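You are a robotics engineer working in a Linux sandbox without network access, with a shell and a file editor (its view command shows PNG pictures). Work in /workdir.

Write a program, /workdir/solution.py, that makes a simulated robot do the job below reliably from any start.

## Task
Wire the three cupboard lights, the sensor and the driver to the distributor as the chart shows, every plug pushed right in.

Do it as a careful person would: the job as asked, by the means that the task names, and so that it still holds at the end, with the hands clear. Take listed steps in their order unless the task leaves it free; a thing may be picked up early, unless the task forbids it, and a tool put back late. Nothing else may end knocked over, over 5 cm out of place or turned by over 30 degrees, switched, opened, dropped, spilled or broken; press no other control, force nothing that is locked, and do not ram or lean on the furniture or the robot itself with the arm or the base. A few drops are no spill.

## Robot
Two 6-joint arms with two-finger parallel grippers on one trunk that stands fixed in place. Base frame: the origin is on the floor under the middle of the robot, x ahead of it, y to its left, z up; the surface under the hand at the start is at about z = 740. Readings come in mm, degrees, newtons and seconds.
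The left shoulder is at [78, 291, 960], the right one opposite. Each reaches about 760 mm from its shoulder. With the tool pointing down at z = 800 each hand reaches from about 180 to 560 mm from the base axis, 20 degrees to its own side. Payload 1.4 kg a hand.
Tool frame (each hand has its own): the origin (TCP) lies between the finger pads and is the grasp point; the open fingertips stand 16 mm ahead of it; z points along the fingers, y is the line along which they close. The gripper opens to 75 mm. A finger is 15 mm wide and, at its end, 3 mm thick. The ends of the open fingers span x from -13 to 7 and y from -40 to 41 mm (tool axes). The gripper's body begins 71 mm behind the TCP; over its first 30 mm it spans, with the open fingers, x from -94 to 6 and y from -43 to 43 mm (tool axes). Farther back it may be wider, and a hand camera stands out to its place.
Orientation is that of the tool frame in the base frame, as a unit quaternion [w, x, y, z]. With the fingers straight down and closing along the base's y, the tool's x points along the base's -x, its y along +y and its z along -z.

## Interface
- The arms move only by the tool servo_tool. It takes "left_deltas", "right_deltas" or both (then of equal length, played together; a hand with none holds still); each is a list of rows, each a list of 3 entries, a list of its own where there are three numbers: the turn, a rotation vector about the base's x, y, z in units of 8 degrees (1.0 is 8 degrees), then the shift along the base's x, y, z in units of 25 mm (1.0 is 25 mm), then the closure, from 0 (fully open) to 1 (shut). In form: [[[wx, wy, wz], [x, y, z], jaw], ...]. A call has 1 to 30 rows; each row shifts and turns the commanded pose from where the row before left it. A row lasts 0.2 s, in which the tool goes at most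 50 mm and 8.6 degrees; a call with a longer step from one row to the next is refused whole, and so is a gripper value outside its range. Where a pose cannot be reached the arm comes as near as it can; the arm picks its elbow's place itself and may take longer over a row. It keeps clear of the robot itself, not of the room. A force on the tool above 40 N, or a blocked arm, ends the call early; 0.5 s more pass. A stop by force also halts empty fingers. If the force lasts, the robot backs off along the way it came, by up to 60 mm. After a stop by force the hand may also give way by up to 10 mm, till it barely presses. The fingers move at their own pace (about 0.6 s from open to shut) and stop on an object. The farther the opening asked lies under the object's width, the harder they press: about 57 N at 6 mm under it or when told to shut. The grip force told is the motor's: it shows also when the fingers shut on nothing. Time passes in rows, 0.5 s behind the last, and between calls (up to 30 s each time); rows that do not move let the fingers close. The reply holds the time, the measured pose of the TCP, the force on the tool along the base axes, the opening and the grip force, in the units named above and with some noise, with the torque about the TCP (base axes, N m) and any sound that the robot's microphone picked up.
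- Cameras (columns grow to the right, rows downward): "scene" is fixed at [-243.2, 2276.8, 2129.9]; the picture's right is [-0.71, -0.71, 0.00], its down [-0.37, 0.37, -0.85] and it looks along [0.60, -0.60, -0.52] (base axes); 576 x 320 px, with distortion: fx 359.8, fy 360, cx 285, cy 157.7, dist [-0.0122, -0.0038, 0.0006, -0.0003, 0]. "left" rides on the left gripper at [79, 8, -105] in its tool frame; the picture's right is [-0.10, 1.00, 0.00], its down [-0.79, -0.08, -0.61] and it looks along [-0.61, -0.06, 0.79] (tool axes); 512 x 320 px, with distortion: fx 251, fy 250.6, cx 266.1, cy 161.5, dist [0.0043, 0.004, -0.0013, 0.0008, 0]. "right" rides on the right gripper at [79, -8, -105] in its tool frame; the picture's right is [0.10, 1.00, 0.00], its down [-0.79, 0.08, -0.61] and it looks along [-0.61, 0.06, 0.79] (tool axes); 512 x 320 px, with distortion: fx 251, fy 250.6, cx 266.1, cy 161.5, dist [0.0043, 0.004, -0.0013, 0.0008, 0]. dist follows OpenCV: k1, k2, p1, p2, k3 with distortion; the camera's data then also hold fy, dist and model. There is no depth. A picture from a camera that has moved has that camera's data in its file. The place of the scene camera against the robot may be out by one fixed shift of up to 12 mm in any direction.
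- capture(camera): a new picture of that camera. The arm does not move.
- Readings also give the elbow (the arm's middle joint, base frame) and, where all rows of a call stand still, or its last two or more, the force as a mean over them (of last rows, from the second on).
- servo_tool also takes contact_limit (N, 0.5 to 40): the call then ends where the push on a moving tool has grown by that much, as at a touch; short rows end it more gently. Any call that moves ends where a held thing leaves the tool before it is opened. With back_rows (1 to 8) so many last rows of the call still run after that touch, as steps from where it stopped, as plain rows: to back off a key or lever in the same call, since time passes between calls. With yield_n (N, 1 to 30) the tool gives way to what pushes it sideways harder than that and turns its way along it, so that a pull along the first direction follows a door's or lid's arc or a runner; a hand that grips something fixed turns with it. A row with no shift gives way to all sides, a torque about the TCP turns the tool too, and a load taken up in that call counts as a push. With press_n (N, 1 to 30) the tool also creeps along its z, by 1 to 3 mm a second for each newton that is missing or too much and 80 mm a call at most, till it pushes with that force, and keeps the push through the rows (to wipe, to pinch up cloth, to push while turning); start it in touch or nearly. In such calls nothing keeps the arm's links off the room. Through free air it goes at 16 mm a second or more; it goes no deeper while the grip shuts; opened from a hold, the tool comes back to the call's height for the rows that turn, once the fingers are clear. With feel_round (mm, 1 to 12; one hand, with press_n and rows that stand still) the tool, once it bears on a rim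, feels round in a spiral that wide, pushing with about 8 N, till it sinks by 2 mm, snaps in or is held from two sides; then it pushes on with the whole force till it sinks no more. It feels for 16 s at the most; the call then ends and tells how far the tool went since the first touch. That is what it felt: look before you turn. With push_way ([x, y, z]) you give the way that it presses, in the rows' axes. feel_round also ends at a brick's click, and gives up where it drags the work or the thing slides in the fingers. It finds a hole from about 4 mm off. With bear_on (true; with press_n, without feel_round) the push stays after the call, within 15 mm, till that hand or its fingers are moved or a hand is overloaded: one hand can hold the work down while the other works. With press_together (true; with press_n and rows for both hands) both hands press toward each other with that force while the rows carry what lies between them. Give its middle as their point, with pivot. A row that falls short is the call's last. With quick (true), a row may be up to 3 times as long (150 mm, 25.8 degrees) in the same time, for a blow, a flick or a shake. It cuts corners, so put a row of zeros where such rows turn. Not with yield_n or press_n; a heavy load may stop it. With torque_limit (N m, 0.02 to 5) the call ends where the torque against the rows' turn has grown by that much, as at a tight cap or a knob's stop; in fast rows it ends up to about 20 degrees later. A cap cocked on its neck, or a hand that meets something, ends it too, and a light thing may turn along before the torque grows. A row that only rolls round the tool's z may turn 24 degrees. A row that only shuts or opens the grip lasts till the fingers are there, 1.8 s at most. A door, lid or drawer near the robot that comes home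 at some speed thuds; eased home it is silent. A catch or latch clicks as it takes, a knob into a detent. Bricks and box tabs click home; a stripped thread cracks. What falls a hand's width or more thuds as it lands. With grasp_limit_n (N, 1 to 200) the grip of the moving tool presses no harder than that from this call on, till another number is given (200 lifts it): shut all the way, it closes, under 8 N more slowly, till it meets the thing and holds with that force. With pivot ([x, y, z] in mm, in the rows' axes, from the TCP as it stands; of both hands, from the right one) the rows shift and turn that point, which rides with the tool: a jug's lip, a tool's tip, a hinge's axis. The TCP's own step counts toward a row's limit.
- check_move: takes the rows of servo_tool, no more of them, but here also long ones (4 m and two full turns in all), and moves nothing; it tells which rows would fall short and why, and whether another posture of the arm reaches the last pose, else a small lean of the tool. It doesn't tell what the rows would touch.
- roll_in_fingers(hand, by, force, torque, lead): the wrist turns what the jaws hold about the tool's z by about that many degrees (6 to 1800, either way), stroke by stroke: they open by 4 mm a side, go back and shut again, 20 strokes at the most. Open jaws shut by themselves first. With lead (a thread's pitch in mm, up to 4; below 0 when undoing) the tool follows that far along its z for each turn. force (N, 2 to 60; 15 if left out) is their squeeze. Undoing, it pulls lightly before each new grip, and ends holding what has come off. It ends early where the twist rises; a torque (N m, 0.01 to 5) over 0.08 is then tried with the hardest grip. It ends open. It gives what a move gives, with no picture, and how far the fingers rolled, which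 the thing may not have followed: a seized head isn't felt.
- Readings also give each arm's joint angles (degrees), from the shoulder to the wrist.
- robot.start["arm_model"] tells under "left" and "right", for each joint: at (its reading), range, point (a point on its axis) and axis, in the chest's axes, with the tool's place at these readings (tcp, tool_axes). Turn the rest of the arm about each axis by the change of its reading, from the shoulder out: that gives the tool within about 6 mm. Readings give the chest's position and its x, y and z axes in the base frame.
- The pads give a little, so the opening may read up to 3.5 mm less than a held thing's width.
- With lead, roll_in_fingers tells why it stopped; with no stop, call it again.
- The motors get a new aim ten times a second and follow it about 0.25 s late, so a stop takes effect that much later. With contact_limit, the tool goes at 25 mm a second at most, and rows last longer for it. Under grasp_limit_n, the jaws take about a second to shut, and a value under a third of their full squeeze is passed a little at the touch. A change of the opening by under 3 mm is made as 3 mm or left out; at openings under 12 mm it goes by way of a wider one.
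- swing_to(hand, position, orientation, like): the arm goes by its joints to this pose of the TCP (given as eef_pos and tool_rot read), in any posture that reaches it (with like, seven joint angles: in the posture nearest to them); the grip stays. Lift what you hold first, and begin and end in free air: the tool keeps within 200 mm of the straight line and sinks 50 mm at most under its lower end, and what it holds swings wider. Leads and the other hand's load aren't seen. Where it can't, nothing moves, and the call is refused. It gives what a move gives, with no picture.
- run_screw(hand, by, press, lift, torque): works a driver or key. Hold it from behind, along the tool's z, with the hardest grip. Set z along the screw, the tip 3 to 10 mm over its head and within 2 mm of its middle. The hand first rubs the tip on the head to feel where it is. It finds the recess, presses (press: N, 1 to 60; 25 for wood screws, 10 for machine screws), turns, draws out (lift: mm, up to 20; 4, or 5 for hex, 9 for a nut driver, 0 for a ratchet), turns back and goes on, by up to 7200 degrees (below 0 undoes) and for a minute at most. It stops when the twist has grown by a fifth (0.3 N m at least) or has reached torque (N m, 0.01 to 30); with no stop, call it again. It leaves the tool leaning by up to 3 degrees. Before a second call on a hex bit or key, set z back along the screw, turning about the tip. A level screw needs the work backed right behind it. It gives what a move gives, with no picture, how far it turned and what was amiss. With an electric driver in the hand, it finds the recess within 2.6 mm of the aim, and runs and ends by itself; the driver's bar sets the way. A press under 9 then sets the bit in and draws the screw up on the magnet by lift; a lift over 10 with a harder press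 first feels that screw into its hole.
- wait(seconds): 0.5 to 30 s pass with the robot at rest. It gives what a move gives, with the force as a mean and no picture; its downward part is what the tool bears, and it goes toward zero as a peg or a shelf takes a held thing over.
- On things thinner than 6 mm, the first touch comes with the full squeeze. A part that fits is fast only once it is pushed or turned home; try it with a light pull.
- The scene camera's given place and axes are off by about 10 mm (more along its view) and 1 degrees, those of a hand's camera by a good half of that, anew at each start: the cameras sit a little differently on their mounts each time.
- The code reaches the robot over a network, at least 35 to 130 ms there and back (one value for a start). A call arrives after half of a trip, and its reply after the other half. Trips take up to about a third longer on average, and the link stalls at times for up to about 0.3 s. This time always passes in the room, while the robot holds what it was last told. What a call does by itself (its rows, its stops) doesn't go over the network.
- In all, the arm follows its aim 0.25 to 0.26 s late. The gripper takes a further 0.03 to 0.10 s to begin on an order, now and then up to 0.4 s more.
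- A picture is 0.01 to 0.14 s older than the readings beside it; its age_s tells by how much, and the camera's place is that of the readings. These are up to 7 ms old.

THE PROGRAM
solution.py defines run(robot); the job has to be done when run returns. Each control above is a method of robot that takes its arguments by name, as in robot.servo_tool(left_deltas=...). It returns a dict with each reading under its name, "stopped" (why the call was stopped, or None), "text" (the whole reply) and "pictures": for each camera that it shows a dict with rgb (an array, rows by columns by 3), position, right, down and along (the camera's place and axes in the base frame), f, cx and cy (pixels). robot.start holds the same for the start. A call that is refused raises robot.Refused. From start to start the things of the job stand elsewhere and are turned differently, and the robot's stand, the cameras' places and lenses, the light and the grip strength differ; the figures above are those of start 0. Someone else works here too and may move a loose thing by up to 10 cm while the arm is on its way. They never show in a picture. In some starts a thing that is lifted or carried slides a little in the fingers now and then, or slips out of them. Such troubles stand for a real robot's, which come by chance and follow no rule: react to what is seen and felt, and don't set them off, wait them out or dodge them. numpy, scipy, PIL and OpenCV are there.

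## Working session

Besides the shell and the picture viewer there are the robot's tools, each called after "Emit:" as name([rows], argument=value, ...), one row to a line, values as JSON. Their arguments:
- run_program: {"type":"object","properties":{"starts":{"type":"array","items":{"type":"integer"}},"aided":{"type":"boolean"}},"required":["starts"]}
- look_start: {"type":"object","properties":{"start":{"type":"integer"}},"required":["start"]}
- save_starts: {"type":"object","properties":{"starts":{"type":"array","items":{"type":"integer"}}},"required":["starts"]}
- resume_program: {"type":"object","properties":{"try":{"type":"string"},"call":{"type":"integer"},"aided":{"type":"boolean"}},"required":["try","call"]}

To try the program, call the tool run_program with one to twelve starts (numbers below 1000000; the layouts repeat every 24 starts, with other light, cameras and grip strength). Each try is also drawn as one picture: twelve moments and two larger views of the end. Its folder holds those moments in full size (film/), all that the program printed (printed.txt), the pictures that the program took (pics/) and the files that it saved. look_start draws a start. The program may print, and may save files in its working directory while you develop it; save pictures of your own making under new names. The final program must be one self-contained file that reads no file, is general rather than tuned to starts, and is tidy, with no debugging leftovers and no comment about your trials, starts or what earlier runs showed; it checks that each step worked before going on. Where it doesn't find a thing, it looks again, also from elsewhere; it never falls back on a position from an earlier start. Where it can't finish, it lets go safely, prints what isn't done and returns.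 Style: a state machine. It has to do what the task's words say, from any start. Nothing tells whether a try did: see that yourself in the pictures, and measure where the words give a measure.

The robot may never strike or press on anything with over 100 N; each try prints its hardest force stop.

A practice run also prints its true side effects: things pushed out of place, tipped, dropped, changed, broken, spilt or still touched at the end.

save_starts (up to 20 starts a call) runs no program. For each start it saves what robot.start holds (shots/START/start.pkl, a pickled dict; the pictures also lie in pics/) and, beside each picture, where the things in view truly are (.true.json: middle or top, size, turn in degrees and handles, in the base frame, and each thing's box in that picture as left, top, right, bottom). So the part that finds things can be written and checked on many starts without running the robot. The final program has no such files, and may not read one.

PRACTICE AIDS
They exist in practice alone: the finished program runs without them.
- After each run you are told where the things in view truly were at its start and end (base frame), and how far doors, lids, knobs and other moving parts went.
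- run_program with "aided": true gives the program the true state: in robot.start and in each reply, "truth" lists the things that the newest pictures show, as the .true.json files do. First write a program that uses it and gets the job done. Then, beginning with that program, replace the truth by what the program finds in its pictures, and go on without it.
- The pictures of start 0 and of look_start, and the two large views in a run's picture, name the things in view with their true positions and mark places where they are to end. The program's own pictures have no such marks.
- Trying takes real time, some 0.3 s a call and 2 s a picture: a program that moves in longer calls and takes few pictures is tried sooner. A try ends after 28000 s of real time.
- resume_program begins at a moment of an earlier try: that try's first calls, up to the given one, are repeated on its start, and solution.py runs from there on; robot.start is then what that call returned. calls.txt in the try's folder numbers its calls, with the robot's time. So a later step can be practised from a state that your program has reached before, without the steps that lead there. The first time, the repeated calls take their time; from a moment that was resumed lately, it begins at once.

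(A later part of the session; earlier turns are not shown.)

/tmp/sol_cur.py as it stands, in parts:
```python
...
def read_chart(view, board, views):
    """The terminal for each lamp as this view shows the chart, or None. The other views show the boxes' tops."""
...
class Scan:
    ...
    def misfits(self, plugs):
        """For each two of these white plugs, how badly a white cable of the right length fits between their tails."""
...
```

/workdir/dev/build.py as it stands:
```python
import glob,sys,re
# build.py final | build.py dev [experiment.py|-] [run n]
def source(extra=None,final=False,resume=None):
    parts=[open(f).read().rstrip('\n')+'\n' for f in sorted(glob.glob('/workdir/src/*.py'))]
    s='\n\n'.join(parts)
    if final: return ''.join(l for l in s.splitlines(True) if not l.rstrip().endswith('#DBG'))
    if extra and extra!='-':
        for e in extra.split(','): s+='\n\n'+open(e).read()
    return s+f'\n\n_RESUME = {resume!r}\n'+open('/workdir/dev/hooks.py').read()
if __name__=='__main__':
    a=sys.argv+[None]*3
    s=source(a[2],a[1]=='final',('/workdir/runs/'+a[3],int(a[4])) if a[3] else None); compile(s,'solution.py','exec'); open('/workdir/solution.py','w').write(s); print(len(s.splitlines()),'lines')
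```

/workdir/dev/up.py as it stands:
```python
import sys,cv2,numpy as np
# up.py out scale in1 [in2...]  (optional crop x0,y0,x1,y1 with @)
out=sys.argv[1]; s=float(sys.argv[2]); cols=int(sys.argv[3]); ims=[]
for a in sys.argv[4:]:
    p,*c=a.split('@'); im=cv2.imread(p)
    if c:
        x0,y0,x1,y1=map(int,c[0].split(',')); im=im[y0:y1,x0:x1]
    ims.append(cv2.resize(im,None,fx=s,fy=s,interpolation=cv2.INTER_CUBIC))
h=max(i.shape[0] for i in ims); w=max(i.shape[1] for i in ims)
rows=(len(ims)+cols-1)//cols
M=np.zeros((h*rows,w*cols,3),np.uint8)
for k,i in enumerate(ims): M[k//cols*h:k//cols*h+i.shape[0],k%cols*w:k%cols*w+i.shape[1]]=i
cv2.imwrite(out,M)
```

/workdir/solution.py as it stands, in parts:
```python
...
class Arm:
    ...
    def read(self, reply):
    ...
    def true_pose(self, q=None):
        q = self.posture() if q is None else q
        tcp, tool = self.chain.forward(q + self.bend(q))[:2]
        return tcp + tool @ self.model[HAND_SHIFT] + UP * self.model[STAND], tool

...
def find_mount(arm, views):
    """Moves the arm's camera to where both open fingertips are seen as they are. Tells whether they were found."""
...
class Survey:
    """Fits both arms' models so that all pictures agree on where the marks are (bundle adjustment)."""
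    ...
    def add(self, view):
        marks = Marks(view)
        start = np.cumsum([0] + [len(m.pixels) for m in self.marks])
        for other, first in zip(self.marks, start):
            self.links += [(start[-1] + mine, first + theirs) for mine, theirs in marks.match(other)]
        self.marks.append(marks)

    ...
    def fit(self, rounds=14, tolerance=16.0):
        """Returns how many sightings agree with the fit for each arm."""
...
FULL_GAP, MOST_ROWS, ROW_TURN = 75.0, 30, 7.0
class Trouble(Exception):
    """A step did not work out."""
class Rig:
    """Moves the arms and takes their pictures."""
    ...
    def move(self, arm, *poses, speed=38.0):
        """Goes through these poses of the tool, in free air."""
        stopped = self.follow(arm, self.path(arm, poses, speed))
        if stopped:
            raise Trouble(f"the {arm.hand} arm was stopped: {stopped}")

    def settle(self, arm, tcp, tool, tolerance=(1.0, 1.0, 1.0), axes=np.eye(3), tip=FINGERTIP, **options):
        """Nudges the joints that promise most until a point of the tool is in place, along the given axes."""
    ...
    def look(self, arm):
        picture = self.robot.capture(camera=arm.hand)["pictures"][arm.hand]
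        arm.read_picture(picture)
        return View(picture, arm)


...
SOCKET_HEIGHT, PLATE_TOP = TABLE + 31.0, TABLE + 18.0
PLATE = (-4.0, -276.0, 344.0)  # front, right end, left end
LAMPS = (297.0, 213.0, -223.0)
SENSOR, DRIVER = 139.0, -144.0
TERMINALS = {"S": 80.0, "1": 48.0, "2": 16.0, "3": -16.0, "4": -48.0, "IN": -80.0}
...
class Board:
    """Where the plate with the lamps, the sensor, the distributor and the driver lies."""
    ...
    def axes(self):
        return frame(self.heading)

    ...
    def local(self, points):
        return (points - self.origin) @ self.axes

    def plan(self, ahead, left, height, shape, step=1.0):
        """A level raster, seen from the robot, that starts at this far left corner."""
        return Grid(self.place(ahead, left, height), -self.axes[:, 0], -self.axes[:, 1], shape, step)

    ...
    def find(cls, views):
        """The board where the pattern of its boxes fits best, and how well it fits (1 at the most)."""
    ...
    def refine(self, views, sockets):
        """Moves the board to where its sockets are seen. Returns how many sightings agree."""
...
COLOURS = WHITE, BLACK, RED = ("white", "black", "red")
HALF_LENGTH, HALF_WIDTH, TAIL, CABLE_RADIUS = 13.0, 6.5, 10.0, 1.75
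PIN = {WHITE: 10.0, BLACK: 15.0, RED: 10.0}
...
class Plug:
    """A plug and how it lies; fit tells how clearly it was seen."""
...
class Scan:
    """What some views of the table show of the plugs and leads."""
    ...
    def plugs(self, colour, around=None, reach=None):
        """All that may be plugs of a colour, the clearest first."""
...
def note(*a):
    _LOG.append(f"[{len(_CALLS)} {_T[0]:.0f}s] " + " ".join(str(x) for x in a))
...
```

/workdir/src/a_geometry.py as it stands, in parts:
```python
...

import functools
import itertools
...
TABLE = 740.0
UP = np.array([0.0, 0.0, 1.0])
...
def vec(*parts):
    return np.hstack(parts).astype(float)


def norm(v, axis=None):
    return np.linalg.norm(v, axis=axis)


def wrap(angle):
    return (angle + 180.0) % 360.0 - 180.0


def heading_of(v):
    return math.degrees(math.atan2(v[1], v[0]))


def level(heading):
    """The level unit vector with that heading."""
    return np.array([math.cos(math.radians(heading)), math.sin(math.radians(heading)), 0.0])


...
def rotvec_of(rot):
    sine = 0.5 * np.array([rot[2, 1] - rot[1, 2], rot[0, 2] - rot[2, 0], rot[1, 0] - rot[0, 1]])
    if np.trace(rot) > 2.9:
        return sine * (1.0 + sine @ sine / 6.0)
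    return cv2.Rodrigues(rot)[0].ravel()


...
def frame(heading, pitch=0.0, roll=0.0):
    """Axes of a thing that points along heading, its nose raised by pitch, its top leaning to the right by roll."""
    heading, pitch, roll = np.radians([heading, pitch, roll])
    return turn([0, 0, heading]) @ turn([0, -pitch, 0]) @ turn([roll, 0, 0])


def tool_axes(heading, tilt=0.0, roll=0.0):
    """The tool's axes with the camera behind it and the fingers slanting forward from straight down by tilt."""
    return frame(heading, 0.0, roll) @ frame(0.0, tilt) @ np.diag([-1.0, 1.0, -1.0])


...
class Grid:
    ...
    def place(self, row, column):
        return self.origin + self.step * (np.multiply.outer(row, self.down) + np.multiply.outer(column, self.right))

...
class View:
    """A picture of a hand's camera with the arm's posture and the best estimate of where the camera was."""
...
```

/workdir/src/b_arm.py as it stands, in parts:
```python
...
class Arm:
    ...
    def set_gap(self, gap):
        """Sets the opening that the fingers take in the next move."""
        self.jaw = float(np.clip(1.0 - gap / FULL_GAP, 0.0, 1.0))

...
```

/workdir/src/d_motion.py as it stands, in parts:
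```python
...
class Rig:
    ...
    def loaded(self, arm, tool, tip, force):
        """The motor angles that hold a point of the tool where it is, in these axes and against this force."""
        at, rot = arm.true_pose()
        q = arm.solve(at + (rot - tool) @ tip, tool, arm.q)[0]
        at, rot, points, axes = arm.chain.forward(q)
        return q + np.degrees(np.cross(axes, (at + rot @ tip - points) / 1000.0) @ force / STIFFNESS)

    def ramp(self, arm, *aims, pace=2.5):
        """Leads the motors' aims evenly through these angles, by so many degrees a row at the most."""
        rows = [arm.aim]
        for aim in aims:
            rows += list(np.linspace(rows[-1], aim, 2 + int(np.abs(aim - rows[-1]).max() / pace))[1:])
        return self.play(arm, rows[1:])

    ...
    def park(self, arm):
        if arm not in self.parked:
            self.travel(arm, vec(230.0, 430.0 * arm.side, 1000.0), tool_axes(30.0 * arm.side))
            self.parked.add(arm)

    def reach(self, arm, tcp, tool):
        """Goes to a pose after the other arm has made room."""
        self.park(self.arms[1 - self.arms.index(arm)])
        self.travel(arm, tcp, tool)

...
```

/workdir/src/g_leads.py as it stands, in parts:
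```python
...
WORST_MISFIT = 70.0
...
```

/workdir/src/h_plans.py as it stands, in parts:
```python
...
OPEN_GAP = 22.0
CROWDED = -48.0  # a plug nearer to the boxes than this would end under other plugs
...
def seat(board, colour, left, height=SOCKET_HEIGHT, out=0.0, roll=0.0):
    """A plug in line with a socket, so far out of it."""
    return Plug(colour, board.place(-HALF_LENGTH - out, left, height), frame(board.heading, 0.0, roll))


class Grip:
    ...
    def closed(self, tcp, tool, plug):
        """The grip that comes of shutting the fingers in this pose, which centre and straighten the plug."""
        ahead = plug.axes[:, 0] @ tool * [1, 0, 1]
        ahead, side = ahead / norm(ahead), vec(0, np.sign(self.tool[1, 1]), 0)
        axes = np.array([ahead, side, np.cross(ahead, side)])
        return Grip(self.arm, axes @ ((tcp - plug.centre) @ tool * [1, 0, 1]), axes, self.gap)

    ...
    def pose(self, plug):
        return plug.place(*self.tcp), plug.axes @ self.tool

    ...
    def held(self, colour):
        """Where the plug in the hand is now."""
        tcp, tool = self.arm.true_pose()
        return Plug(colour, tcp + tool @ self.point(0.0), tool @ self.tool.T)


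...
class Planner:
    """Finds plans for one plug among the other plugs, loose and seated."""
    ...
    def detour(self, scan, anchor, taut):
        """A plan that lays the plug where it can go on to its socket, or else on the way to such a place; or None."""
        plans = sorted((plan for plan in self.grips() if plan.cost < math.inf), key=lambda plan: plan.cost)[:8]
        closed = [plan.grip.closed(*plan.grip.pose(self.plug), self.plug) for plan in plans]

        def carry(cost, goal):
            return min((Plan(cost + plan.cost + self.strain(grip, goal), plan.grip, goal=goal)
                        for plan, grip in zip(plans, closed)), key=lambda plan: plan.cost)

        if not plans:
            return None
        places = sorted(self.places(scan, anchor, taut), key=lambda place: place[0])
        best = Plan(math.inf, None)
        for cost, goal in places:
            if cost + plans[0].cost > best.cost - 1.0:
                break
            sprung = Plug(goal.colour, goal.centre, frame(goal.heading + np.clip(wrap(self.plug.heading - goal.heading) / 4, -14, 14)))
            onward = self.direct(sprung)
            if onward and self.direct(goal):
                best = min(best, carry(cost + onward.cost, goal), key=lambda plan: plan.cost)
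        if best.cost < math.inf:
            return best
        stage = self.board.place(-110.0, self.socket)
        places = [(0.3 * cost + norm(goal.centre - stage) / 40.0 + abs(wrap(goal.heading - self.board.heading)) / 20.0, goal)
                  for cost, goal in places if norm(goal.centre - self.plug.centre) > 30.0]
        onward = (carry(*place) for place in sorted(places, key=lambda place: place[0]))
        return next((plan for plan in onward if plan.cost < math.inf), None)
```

```bash
cd /workdir && ls runs/011_start0/pics runs/010_start0/pics runs/009_start0/pics | tail -40 | tr '\n' ' '; f=($(ls runs/009_start0/pics/*left.png | tail -12)); python3 dev/up.py view/a.png 1 3 ${f[@]}
```

```text
134_left.json 134_left.png 136_left.json 136_left.png 141_left.json 141_left.png 142_scene.json 142_scene.png  runs/010_start0/pics: 144_scene.json 144_scene.png 149_left.json 149_left.png 152_left.json 152_left.png 160_left.json 160_left.png 162_left.json 162_left.png 164_left.json 164_left.png 166_left.json 166_left.png 168_left.json 168_left.png 171_left.json 171_left.png  runs/011_start0/pics: 145_scene.json 145_scene.png 155_left.json 155_left.png 161_left.json 161_left.png 164_left.json 164_left.png 167_left.json 167_left.png 
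```

View /workdir/view/a.png

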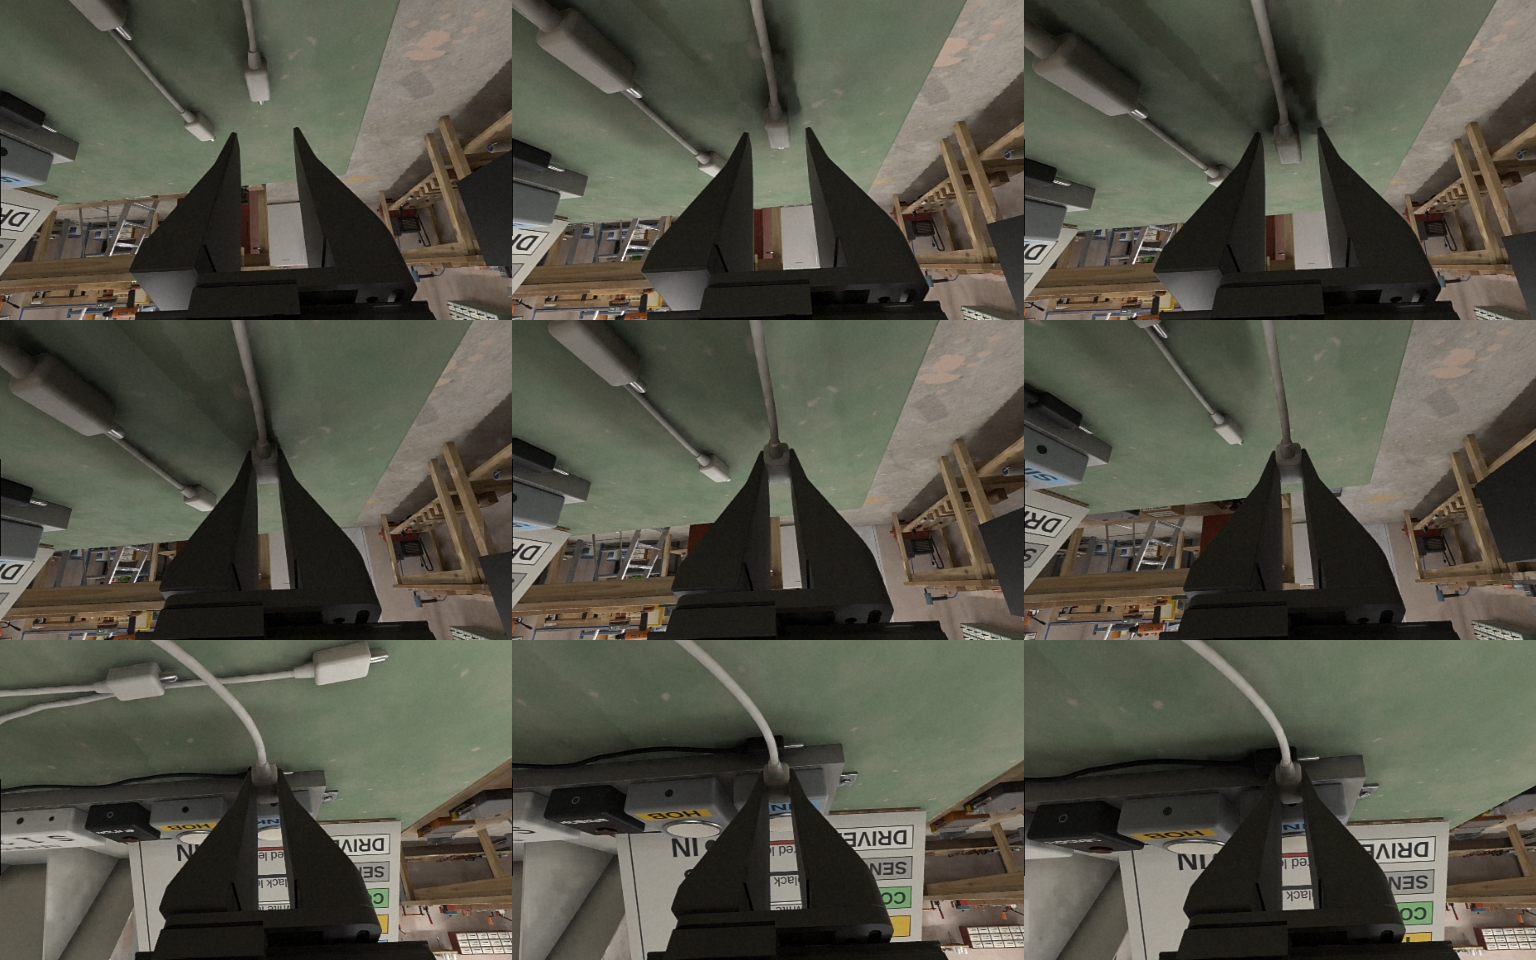

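```bash
cd /workdir && python3 - <<'EOF'
s=open('src/h_plans.py').read()
s=s.replace('''            sprung = Plug(goal.colour, goal.centre, frame(goal.heading + np.clip(wrap(self.plug.heading - goal.heading) / 4, -14, 14)))
            onward = self.direct(sprung)
''','''            spring = math.copysign(5.0 + abs(wrap(goal.heading - self.plug.heading)) / 6.0, wrap(goal.heading - self.board.heading))
            onward = self.direct(Plug(goal.colour, goal.centre, frame(goal.heading + spring)))
''')
open('src/h_plans.py','w').write(s)
EOF
cat > src/i_wiring.py <<'EOF'
# ----------------------------------------------------------------------------------------------------------------
# The wiring: which plugs belong to one lead, and which socket each of them is to go to
# ----------------------------------------------------------------------------------------------------------------

LEAST_FIT = {WHITE: 1.25, BLACK: 1.05, RED: 1.2}


class End:
    """One end of a lead: its plug as last seen, or the socket that it sits in."""

    def __init__(self, colour):
        self.colour, self.plug, self.socket = colour, None, None
        self.in_sight, self.failures, self.handled = False, 0, 0


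def pairings(items):
    """All ways to split the items into pairs."""
    if not items:
        yield []
    for k in range(1, len(items)):
        for rest in pairings(items[1:k] + items[k + 1:]):
            yield [(items[0], items[k])] + rest


class Wiring:
    """What is known of the five leads."""

    def __init__(self, board, chart):
        self.board = board
        self.circuits = [(lamp, TERMINALS[chart[lamp]]) for lamp in LAMPS]
        self.ends = [End(colour) for colour in [WHITE] * 6 + [BLACK] * 2 + [RED]]
        self.misfit = np.full((6, 6), 0.5 * WORST_MISFIT)

    def loose(self, colour=None):
        return [end for end in self.ends if end.socket is None and colour in (None, end.colour)]

    def seated(self):
        return [seat(self.board, end.colour, end.socket) for end in self.ends if end.socket is not None]

    def update(self, scan):
        """Recognises the loose plugs in a new scan and follows the white cables between them."""
        for colour in COLOURS:
            ends = self.loose(colour)
            found = [plug for plug in scan.plugs(colour) if plug.fit > LEAST_FIT[colour]] if ends else []
            note("scan", colour, len(ends), [(self.board.local(p.centre)[:2].round().tolist(), round(p.heading), round(float(p.fit), 1)) for p in found[:len(ends) + 1]])  #DBG
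            found = found[:len(ends)]
            moved = [[math.sqrt(norm(end.plug.centre - plug.centre) + 0.5 * abs(wrap(end.plug.heading - plug.heading)))
                      if end.plug else 9.0 for plug in found] for end in ends]
            for end in ends:
                end.in_sight = False
            for row, column in zip(*optimize.linear_sum_assignment(np.reshape(moved, (len(ends), len(found))))):
                ends[row].plug, ends[row].in_sight = found[column], True
        seen = [k for k, end in enumerate(self.ends[:6]) if end.socket is None and end.in_sight]
        if len(seen) > 1:
            self.misfit[np.ix_(seen, seen)] += 0.6 * (scan.misfits([self.ends[k].plug for k in seen])
                                                      - self.misfit[np.ix_(seen, seen)])

    def left_of(self, end):
        return end.socket if end.socket is not None else self.board.local(end.plug.centre)[1] if end.plug else 0.0

    def share_out(self, leads, circuits):
        """The cheapest way to give each lead a circuit, as (cost, [(end, socket), ...]); seated ends stay."""
        options = []
        for order in itertools.permutations(leads):
            for flips in itertools.product((1, -1), repeat=len(leads)):
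                pairs = [pair for lead, flip, circuit in zip(order, flips, circuits) for pair in zip(lead[::flip], circuit)]
                if all(end.socket in (None, socket) for end, socket in pairs):
                    options.append((sum((self.left_of(end) - socket) ** 2 for end, socket in pairs), pairs))
        return min(options, key=lambda option: option[0], default=(math.inf, []))[1]

    def leads(self):
        """Each lead as a list of (end, socket), in the order of work, and how sure the white ends' pairing is."""
        options = []
        for pairs in pairings(list(range(6))):
            white = self.share_out([[self.ends[k] for k in pair] for pair in pairs], self.circuits)
            if white:
                options.append((sum(self.misfit[pair] for pair in pairs), white))
        (cost, white), *others = sorted(options, key=lambda option: option[0])
        leads = [self.share_out([self.ends[6:8]], [(SENSOR, TERMINALS["S"])]), white[0:2], white[2:4], white[4:6],
                 [(self.ends[8], TERMINALS["IN"])]]
        begun = next((lead for lead in leads[1:4] if sum(end.socket is None for end, _ in lead) == 1), [])
        margin = min((other - cost for other, pairs in others if not set(begun) <= set(pairs)), default=math.inf)
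        return sorted(leads, key=lambda lead: lead is not begun), margin
EOF
cat > src/z_job.py <<'EOF'
# ----------------------------------------------------------------------------------------------------------------
# The job
# ----------------------------------------------------------------------------------------------------------------

# Hand poses for the first look round, as (x, y on the arm's own side, z, heading to that side, tilt).
OVERVIEW = ((300, 330, 960, 0, -5), (330, 150, 980, 0, 10), (370, 220, 950, 0, 28), (380, 20, 950, -20, 22),
            (290, 60, 920, -30, 0))
SOCKETS = (*LAMPS, *TERMINALS.values())
LIFT = 24.0
FLEX = 0.35  # mm that the hand seems to advance for each newton that it pushes with
PROBES = ((0.0, 0.0), (0.0, 2.0), (0.0, -2.0), (2.0, 0.0), (-2.0, 0.0), (0.0, 4.2), (0.0, -4.0))
MOST_SETBACKS = 30


class State(enum.Enum):
    SURVEY = "find the board and calibrate the arms"
    CHART = "read the chart"
    SCAN = "find the loose plugs"
    CHOOSE = "choose the next plug"
    INSPECT = "look closely at the plug"
    PICK = "pick up the plug"
    LAY = "lay the plug down"
    INSERT = "plug it in"
    VERIFY = "check all sockets"
    RECOVER = "let go and get clear"
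    FINISH = "withdraw"
    DONE = "done"


class Job:
    """The state machine: each state's method does its step, checks it and returns the next state."""

    def __init__(self, robot):
        self.rig = Rig(robot)
        self.arms = self.rig.arms
        self.views = [View(robot.start["pictures"][arm.hand], arm) for arm in self.arms]
        self.board = self.wiring = self.table = None
        self.end = self.socket = self.anchor = self.plan = self.grip = None
        self.may_insert, self.setbacks, self.doubts = False, 0, 0

    def run(self):
        state = State.SURVEY
        while state is not State.DONE:
            note("==", state.name)  #DBG
            try:
                state = getattr(self, state.name.lower())()
            except Trouble as trouble:
                print(f"Could not {state.value}: {trouble}.")
                note("TROUBLE", state.name, trouble)  #DBG
                self.setbacks += 1
                state = (State.DONE if state is State.FINISH else State.FINISH if self.setbacks > MOST_SETBACKS + 2
                         else State.RECOVER)
        self.report()

    def report(self):
        if not self.wiring:
            print("Not done: nothing is wired.")
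        elif self.wiring.loose():
            print("Not done: these plugs are not in:", ", ".join(end.colour for end in self.wiring.loose()) + ".")
        else:
            print("Done: all nine plugs are in.")

    # Looking

    def behold(self, ahead, left, height, swing, tilt, distance, arms=None):
        """A view of a place in the board's frame, by the arm on that side if it can, or None."""
        point = self.board.place(ahead, left, height)
        arms = arms or sorted(self.arms, key=lambda arm: -arm.side * point[1])
        return self.rig.behold(arms, point, self.board.heading + swing, tilt, distance)

    def vary(self, spread):
        """An offset that differs after each setback, so that a second look comes from elsewhere."""
        return spread * math.sin(2.4 * self.setbacks)

    def look_round(self, arm):
        """Views of the table with open fingers, from which the camera's mount is found."""
        arm.set_gap(FULL_GAP)
        views = []
        for x, y, z, heading, tilt in OVERVIEW:
            self.rig.reach(arm, vec(x + self.vary(20.0), arm.side * (y + self.vary(40.0)), z),
                           tool_axes(arm.side * heading + self.vary(12.0), tilt))
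            views.append(self.rig.look(arm))
        groups = [views] + [list(group) for group in itertools.combinations(views, 2)]
        if arm.eye is arm.told_eye and not any(find_mount(arm, group) for group in groups):
            raise Trouble(f"the {arm.hand} fingertips do not stand out in the pictures")
        return views

    def survey(self):
        views = self.views[:2] + [view for arm in self.arms for view in self.look_round(arm)]
        survey = Survey(self.arms)
        for view in views:
            view.update()
            survey.add(view)
        survey.fit()
        self.board, likeness = Board.find(views)
        note("board", self.board.origin, self.board.heading, likeness)  #DBG
        if likeness < 0.4:
            raise Trouble("the board is not in sight")
        for arm in self.arms[::-1]:
            arm.set_gap(0.0)
            sights = [(-65, left, SOCKET_HEIGHT, 0, 30, 183) for left in (260, 130, 0, -100)]
            sights += [(-120, -50, TABLE, -85, 20, 235), (-100, 80, TABLE, -50, 20, 235), (-95, 285, TABLE, 45, 20, 235),
                       (-120, 380, TABLE, 80, 20, 235), (-190, 300, TABLE, 0, 0, 235), (-150, 80, TABLE, 0, 0, 235)]
            for ahead, left, height, swing, tilt, distance in sights:
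                view = self.behold(ahead, 30.0 + arm.side * left, height, arm.side * swing, tilt, distance, [arm])
                if view:
                    views.append(view)
                    survey.add(view)
        agreeing = survey.fit()
        sighted = self.board.refine(views, SOCKETS)
        note("survey", agreeing, sighted, *[arm.model for arm in self.arms])  #DBG
        if min(agreeing) < 150 or sighted < 8:
            raise Trouble("too few marks and sockets are seen")
        self.views = views
        return State.CHART

    def chart(self):
        readings = []
        for arm in self.arms:
            arm.set_gap(FULL_GAP)
        for left, swing, tilt, distance in ((220, 0, 52, 450), (205, 10, 58, 400), (240, -10, 55, 420), (220, 20, 50, 470)):
            view = self.behold(195.0, left + self.vary(40.0), TABLE + 110.0, swing + self.vary(8.0), tilt, distance)
            reading = view and read_chart(view, self.board, self.views)
            note("chart", reading)  #DBG
            if reading and reading in readings:
                self.wiring = Wiring(self.board, reading)
                return State.SCAN
            readings.append(reading)
        raise Trouble("no two readings agree")

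    def scan(self):
        spots = [(-65, 370), (-180, 370), (-180, 160), (-65, 160), (-65, -50), (-180, -50), (-180, -260), (-65, -260)]
        for arm in self.arms:
            arm.set_gap(0.0)
        views = [self.behold(ahead + self.vary(15.0), left + self.vary(35.0), TABLE, self.vary(15.0), 0.0, 235.0)
                 for ahead, left in (spots[::-1] if self.arms[0] in self.rig.parked else spots)]
        self.table = Scan([view for view in views if view], self.board)
        self.wiring.update(self.table)
        return State.CHOOSE

    # Deciding

    def choose(self):
        if not self.wiring.loose():
            return State.VERIFY
        leads, margin = self.wiring.leads()
        note("margin", margin, self.wiring.misfit[np.triu_indices(6, 1)].round())  #DBG
        work = [(end, socket, lead) for lead in leads for end, socket in lead if end.socket is None]
        crowded = [item for item in work if item[0].in_sight and item[0].handled < 2 and self.is_crowded(item[0].plug)]
        self.end, self.socket, lead = (crowded or work)[0]
        self.may_insert = self.end is work[0][0] and len(crowded) < 2
        if not self.end.in_sight:
            raise Trouble(f"a {self.end.colour} plug is not in sight")
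        other = next((end for end, _ in lead if end is not self.end), None)
        if other is None or other.socket is not None:
            self.anchor = self.board.place(-45.0, other.socket if other else DRIVER, TABLE), True
        else:
            self.anchor = other.plug.place(-HALF_LENGTH - TAIL) if other.in_sight else None, False
        self.make_plan()
        return State.INSPECT

    def is_crowded(self, plug):
        ahead, left = self.board.local(plug.centre)[:2]
        return ahead > CROWDED and PLATE[1] - 10.0 < left < PLATE[2]

    def make_plan(self):
        end = self.end
        others = [each.plug for each in self.wiring.loose() if each is not end and each.in_sight]
        planner = Planner(self.arms, self.board, end.plug, self.socket, others, self.wiring.seated(), end.failures)
        direct = self.may_insert and not planner.by_cable and planner.direct(end.plug)
        self.plan = direct or planner.detour(self.table, *self.anchor)
        if not self.plan:
            end.failures += 1
            raise Trouble(f"no hand can take the {end.colour} plug")
        p, g = self.plan, self.plan.grip  #DBG
        note("plan", end.colour, self.board.local(end.plug.centre)[:2], round(end.plug.heading), "to", self.socket, g.arm.hand, "cost", round(p.cost, 1), "z", g.tool[:, 2], "rev", g.tool[1, 1] < 0, "wedge", g.wedged, "roll", p.roll, "goal", p.goal and (self.board.local(p.goal.centre)[:2], round(p.goal.heading)))  #DBG

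    def inspect(self):
        end, grip = self.end, self.plan.grip
        grip.arm.set_gap(grip.gap)
        view = self.rig.behold([grip.arm], end.plug.centre, heading_of(grip.pose(end.plug)[1][:, 1]) - 90.0, 3.0, 205.0)
        if view:
            near = [plug for plug in Scan([view], self.board).plugs(end.colour, end.plug.centre, 45.0)
                    if plug.fit > 0.8 * LEAST_FIT[end.colour] and norm(plug.centre - end.plug.centre) < 30.0]
            note("inspect", [((p.centre - end.plug.centre) @ end.plug.axes, round(wrap(p.heading - end.plug.heading), 1), round(float(p.fit), 2)) for p in near])  #DBG
            if not near:
                raise Trouble(f"the {end.colour} plug is not where it was")
            end.plug = min(near, key=lambda plug: norm(plug.centre - end.plug.centre) - 10.0 * plug.fit)
            self.make_plan()
        return State.PICK

    # Handling

    def pick(self):
        rig, end, grip = self.rig, self.end, self.plan.grip
        arm, plug, ahead = grip.arm, end.plug, self.board.axes[:, 0]
        tcp, tool = grip.pose(plug)
        end.failures += 1
        arm.set_gap(grip.gap)
        over = tcp + (9.0 * UP - 3.0 * ahead if grip.wedged else 13.0 * UP)
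        rig.reach(arm, over + 6.0 * UP, tool)
        rig.move(arm, (over, tool), speed=5.0)
        rig.settle(arm, over, tool, (1.8, 1.0, 1.2 if grip.wedged else 2.5), plug.axes)
        if grip.wedged:
            rig.move(arm, (over + 6.0 * ahead, tool), speed=2.0)
            tcp = tcp + 1.5 * ahead
        rig.move(arm, (tcp, tool), speed=3.5)
        note("down", (arm.true_pose()[0] - tcp) @ plug.axes, arm.force)  #DBG
        if arm.true_pose()[0][2] > tcp[2] + 6.0:
            raise Trouble("something lies under the fingers")
        rig.settle(arm, tcp, tool, (3.0, 3.0, 0.9), plug.axes, nudges=2)
        rig.grip(arm, 0.0)
        at, rot = arm.true_pose()
        note("shut", (at - tcp) @ plug.axes, np.degrees(rotvec_of(rot @ tool.T)), arm.gap, arm.force)  #DBG
        if not (1.0 < arm.gap < 9.0 if grip.on_cable else 10.5 < arm.gap < 13.6):
            rig.grip(arm, grip.gap)
            raise Trouble("the fingers did not close on the plug alone")
        self.grip = grip.closed(at, rot, plug)
        self.lift()
        end.failures, end.handled = 0, end.handled + 1
        return State.LAY if self.plan.goal else State.INSERT

    def lift(self):
        """Raises the held plug, drawing it back from under whatever may lie on its nose and away from the board."""
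        arm, plug = self.grip.arm, self.grip.held(self.end.colour)
        at, rot = arm.true_pose()
        shift = -18.0 * level(plug.heading)
        shift -= max(0.0, self.board.local(plug.centre + shift)[0] + 35.0) * self.board.axes[:, 0]
        self.rig.move(arm, (at + 0.2 * shift + 7.0 * UP, rot), (at + shift + LIFT * UP, rot), speed=9.0)
        self.check_hold()

    def check_hold(self):
        if self.grip.arm.gap < (1.0 if self.grip.on_cable else 10.5):
            raise Trouble("the plug has slipped out")

    def put_down(self, goal):
        grip, arm = self.grip, self.grip.arm
        tcp, tool = grip.pose(goal)
        self.rig.move(arm, (tcp + LIFT * UP - 25.0 * level(goal.heading), tool), speed=22.0)
        self.check_hold()
        self.rig.move(arm, (tcp + 6.0 * UP, tool), (tcp - 0.5 * UP, tool), speed=6.0)
        self.end.plug = grip.held(self.end.colour)
        self.end.plug = Plug(goal.colour, vec(self.end.plug.centre[:2], goal.centre[2]), frame(self.end.plug.heading))
        self.let_go()

    def let_go(self):
        arm, self.grip = self.grip.arm, None
        self.rig.grip(arm, OPEN_GAP)
        at, rot = arm.true_pose()
        self.rig.move(arm, (at + LIFT * UP, rot), speed=9.0)

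    def lay(self):
        self.put_down(self.plan.goal)
        return State.CHOOSE if self.may_insert else State.SCAN

    def line_up(self, out, left=0.0, up=0.0):
        """The hand's pose with the held plug so far out of its socket, and so far off the socket's axis."""
        return self.grip.pose(seat(self.board, self.end.colour, self.socket + left, SOCKET_HEIGHT + up, out, self.plan.roll))

    def insert(self):
        rig, arm, pin = self.rig, self.grip.arm, PIN[self.end.colour]
        at, rot = arm.true_pose()
        rig.move(arm, (at + 28.0 * UP, rot), self.line_up(60.0, 26.0 * arm.side, 28.0), speed=24.0)
        rig.move(arm, self.line_up(32.0, 26.0 * arm.side, 16.0), speed=12.0)
        self.check_hold()
        offset = self.socket_offset(rig.look(arm))
        rig.move(arm, self.line_up(pin + 16.0, offset[0], 12.0), self.line_up(pin + 8.0, *offset), speed=10.0)
        for probe in PROBES:
            rig.move(arm, self.line_up(pin + 2.5, *(offset + probe)), speed=3.0)
            ok = rig.settle(arm, *self.line_up(pin + 2.5, *(offset + probe)), (1.8, 0.5, 0.5), self.board.axes,
                       self.grip.point(HALF_LENGTH + pin))
            self.check_hold()
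            note("probe", probe, ok)  #DBG
            if self.push(offset + probe):
                self.end.socket = self.socket
                self.let_go()
                return State.SCAN if self.wiring.loose() else State.VERIFY
        raise Trouble("the plug does not go home")

    def socket_offset(self, view):
        """How far (left, up) the open sockets near the plug's own are seen from where they are reckoned to be."""
        filled = [end.socket for end in self.wiring.ends]
        near = [left for left in SOCKETS if left not in filled and abs(left - self.socket) < 100.0]
        sightings = self.board.sightings(view, near, 4.0)
        note("offsets", [(left, (seen - [left, SOCKET_HEIGHT]).round(1)) for left, seen in sightings])  #DBG
        weights = [1.0 / (1.0 + abs(left - self.socket) / 30.0) for left, _ in sightings]
        return sum((weight * (seen - [left, SOCKET_HEIGHT]) for weight, (left, seen) in zip(weights, sightings)),
                   np.zeros(2)) / (0.25 + sum(weights))

    def push(self, offset):
        """Feeds the pin into the socket and pushes ever harder until the plug snaps home. Tells whether it did."""
        rig, arm, pin = self.rig, self.grip.arm, PIN[self.end.colour]
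        tcp, tool = self.line_up(0.0, *offset)
        tip, ahead = self.grip.point(HALF_LENGTH + pin), self.board.axes[:, 0]

        def way_left(force):
            at, rot = arm.true_pose()
            return (at + rot @ tip - tcp - tool @ tip) @ self.board.axes * [-1, 1, 1] + [FLEX * force, 0, 0]

        rig.heard, home = "", False
        rig.move(arm, (tcp, tool), speed=2.0)
        note("  fed", way_left(1.5), arm.force)  #DBG
        for force in (3.0, 5.0, 7.0, 9.0, 11.0, 13.0, 18.0, 22.0):
            steady = min(force, 13.0)
            aim, peak = [rig.loaded(arm, tool, tip, each * ahead) for each in (steady, force)]
            stopped = rig.ramp(arm, peak, peak, aim, aim)
            out, *aside = way_left(0.0 if stopped else steady)
            note("  push", force, way_left(steady), arm.force, rig.heard)  #DBG
            home = "snap" in rig.heard
            if home or stopped or norm(aside) > 4.0 or (force > 4.0 and out > pin - (0.5 if force < 13.0 else 3.5)):
                break
        rig.ramp(arm, rig.loaded(arm, tool, tip, 0.0 * ahead), pace=4.0)
        note("  eased", way_left(0.0), arm.force, arm.gap)  #DBG
        return home

    def verify(self):
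        for arm in self.arms:
            arm.set_gap(0.0)
        views = [self.behold(-30.0, left, SOCKET_HEIGHT, 0.0, 0.0, 190.0) for left in (-200, -40, 80, 250)]
        return State.FINISH

    def recover(self):
        if self.grip and self.grip.arm.gap > 1.0:
            plug = self.grip.held(self.end.colour)
            ahead, left = self.board.local(plug.centre)[:2]
            at, rot = self.grip.arm.true_pose()
            clear = min(ahead, CROWDED - 35.0)
            try:
                self.rig.move(self.grip.arm, (at + (clear - ahead) * self.board.axes[:, 0], rot), speed=6.0)
                self.put_down(Plug(plug.colour, self.board.place(clear, left, TABLE + HALF_WIDTH), frame(plug.heading)))
            finally:
                if self.grip:
                    self.let_go()
        self.grip = None
        if self.setbacks > MOST_SETBACKS:
            return State.FINISH
        return State.SCAN if self.wiring else State.CHART if len(self.views) > 2 else State.SURVEY

    def finish(self):
        for arm in self.arms:
            self.rig.park(arm)
        return State.DONE


def run(robot):
    Job(robot).run()
EOF
sed -i 's/^import functools/import enum\nimport functools/' src/a_geometry.py
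sed -i 's/^MOST_SETBACKS = 30/MOST_SETBACKS = 6/' src/z_job.py
python3 dev/build.py dev - && python3 -m pyflakes solution.py 2>/dev/null | head
```

```text
1809 lines
```

Emit:
run_program(starts=[24,29,33])

```text
start 24: the program ran to its end; ended at 448 s after 298 calls; force stops 0; side effects: none; picture: runs/015_start24/film.png
truly, at the start (base frame, mm): white lead middle [280.0, 91.0, 742.0]; white plug middle [305.0, 326.0, 746.0], turned -90.0 degrees; white plug middle [257.0, -144.0, 746.0], turned 74.0 degrees; white lead middle [370.0, 23.0, 742.0]; white plug middle [360.0, 259.0, 746.0], turned -43.0 degrees; white plug middle [378.0, -213.0, 746.0], turned 49.0 degrees; white lead middle [387.0, 132.0, 742.0]; white plug middle [361.0, 367.0, 746.0], turned -106.0 degrees; white plug middle [412.0, -103.0, 746.0], turned 77.0 degrees; black lead middle [470.0, 166.0, 743.0]; black plug middle [469.0, 319.0, 746.0], turned -112.0 degrees; black plug middle [469.0, 12.0, 746.0], turned 101.0 degrees; red lead middle [401.0, -192.0, 747.0]; red plug middle [294.0, -222.0, 746.0], turned -170.0 degrees; wiring chart middle [725.0, 297.0, 872.0], turned -95.0 degrees; manifold leaflet middle [709.0, -160.0, 873.0], turned 90.0 degrees
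truly, at the end (base frame, mm): white lead middle [280.0, 91.0, 742.0]; white lead middle [370.0, 23.0, 742.0]; white plug middle [378.0, -213.0, 746.0], turned 43.0 degrees; white plug middle [361.0, 367.0, 746.0], turned -114.0 degrees; white plug middle [412.0, -103.0, 746.0], turned 74.0 degrees; red lead middle [401.0, -192.0, 747.0]; red plug middle [294.0, -222.0, 746.0], turned -170.0 degrees; blue rag middle [38.0, -629.0, 843.0], its own corners [[142.0, -509.0, 843.0], [-75.0, -523.0, 844.0], [-63.0, -742.0, 843.0], [155.0, -729.0, 844.0]], 100% lying open
Could not pick up the plug: something lies under the fingers.
Could not pick up the plug: something lies under the fingers.
Could not pick up the plug: the fingers did not close on the plug alone.
Could not plug it in: a move was refused: row 1 steps farther than a row can; nothing moved.
Could not let go and get clear: a move was refused: row 1 steps farther than a row can; nothing moved.
Could not choose the next plug: a black plug is not in sight.
Could not choose the next plug: a black plug is not in sight.
Not done: these plugs are not in: white, white, white, white, white, white, black, black, red.

start 29: the program ran to its end; ended at 488 s after 308 calls; force stops 0; side effects: none; picture: runs/015_start29/film.png
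truly, at the start (base frame, mm): white lead middle [291.0, 101.0, 742.0]; white plug middle [311.0, 336.0, 746.0], turned -89.0 degrees; white plug middle [273.0, -135.0, 746.0], turned 75.0 degrees; white lead middle [394.0, 172.0, 742.0]; white plug middle [449.0, 402.0, 746.0], turned -106.0 degrees; white plug middle [338.0, -58.0, 746.0], turned 60.0 degrees; white lead middle [401.0, 44.0, 743.0]; white plug middle [391.0, 279.0, 746.0], turned -111.0 degrees; white plug middle [398.0, -192.0, 746.0], turned 66.0 degrees; black lead middle [445.0, 134.0, 743.0]; black plug middle [442.0, 288.0, 746.0], turned -112.0 degrees; black plug middle [446.0, -19.0, 746.0], turned 100.0 degrees; red lead middle [422.0, -201.0, 747.0]; red plug middle [330.0, -245.0, 746.0], turned 33.0 degrees; wiring chart middle [718.0, 300.0, 872.0], turned -83.0 degrees; manifold leaflet middle [709.0, -160.0, 873.0], turned 90.0 degrees
truly, at the end (base frame, mm): white lead middle [291.0, 101.0, 742.0]; white plug middle [311.0, 336.0, 746.0], turned -89.0 degrees; white lead middle [394.0, 172.0, 742.0]; white plug middle [449.0, 402.0, 746.0], turned -112.0 degrees; white lead middle [400.0, 43.0, 743.0]; white plug middle [385.0, 279.0, 746.0], turned -107.0 degrees; white plug middle [398.0, -192.0, 746.0], turned 72.0 degrees; black lead middle [391.0, 165.0, 745.0]; black plug middle [392.0, 318.0, 746.0], turned -1.0 degrees; black plug middle [380.0, 11.0, 746.0], turned 55.0 degrees; red lead middle [422.0, -201.0, 747.0]; red plug middle [330.0, -245.0, 746.0], turned 33.0 degrees; blue rag middle [38.0, -629.0, 843.0], its own corners [[142.0, -509.0, 843.0], [-75.0, -523.0, 844.0], [-63.0, -742.0, 843.0], [155.0, -729.0, 844.0]], 100% lying open
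Could not pick up the plug: something lies under the fingers.
Could not pick up the plug: something lies under the fingers.
Could not pick up the plug: the fingers did not close on the plug alone.
Could not pick up the plug: something lies under the fingers.
Could not pick up the plug: something lies under the fingers.
Could not pick up the plug: something lies under the fingers.
Could not pick up the plug: something lies under the fingers.
Not done: these plugs are not in: white, white, white, white, white, white, black, black, red.

start 33: the program ran to its end; ended at 1029 s after 632 calls; force stops 0; side effects: light white a on the floor; light black a on the floor; light black b on the floor; light white b is still touched; picture: runs/015_start33/film.png
truly, at the start (base frame, mm): white lead middle [303.0, 129.0, 743.0]; white plug middle [294.0, 365.0, 746.0], turned -39.0 degrees; white plug middle [335.0, -104.0, 747.0], turned 103.0 degrees; white lead middle [413.0, 152.0, 742.0]; white plug middle [470.0, 381.0, 746.0], turned -117.0 degrees; white plug middle [358.0, -77.0, 746.0], turned 53.0 degrees; white lead middle [322.0, -29.0, 742.0]; white plug middle [372.0, 202.0, 746.0], turned 166.0 degrees; white plug middle [272.0, -260.0, 746.0], turned -126.0 degrees; black lead middle [451.0, 92.0, 743.0]; black plug middle [448.0, 246.0, 746.0], turned -126.0 degrees; black plug middle [454.0, -62.0, 746.0], turned 104.0 degrees; red lead middle [421.0, -237.0, 747.0]; red plug middle [333.0, -242.0, 746.0], turned 52.0 degrees; wiring chart middle [711.0, 233.0, 872.0], turned -89.0 degrees
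truly, at the end (base frame, mm): white lead middle [411.0, 152.0, 742.0]; white plug middle [470.0, 380.0, 746.0], turned 131.0 degrees; white plug middle [357.0, -78.0, 746.0], turned -6.0 degrees; white lead middle [309.0, -25.0, 742.0]; white plug middle [372.0, 202.0, 746.0], turned -146.0 degrees; white plug middle [272.0, -257.0, 746.0], turned 43.0 degrees; red lead middle [421.0, -237.0, 747.0]; red plug middle [333.0, -242.0, 746.0], turned 52.0 degrees; blue rag middle [38.0, -679.0, 843.0], its own corners [[142.0, -559.0, 843.0], [-75.0, -573.0, 844.0], [-63.0, -792.0, 843.0], [155.0, -779.0, 844.0]], 100% lying open
Could not pick up the plug: something lies under the fingers.
Could not plug it in: the plug does not go home.
Could not plug it in: the plug does not go home.
Could not choose the next plug: no hand can take the black plug.
Could not plug it in: the plug does not go home.
Could not pick up the plug: the fingers did not close on the plug alone.
Could not look closely at the plug: the black plug is not where it was.
Not done: these plugs are not in: white, white, white, white, white, white, black, black, red.
```

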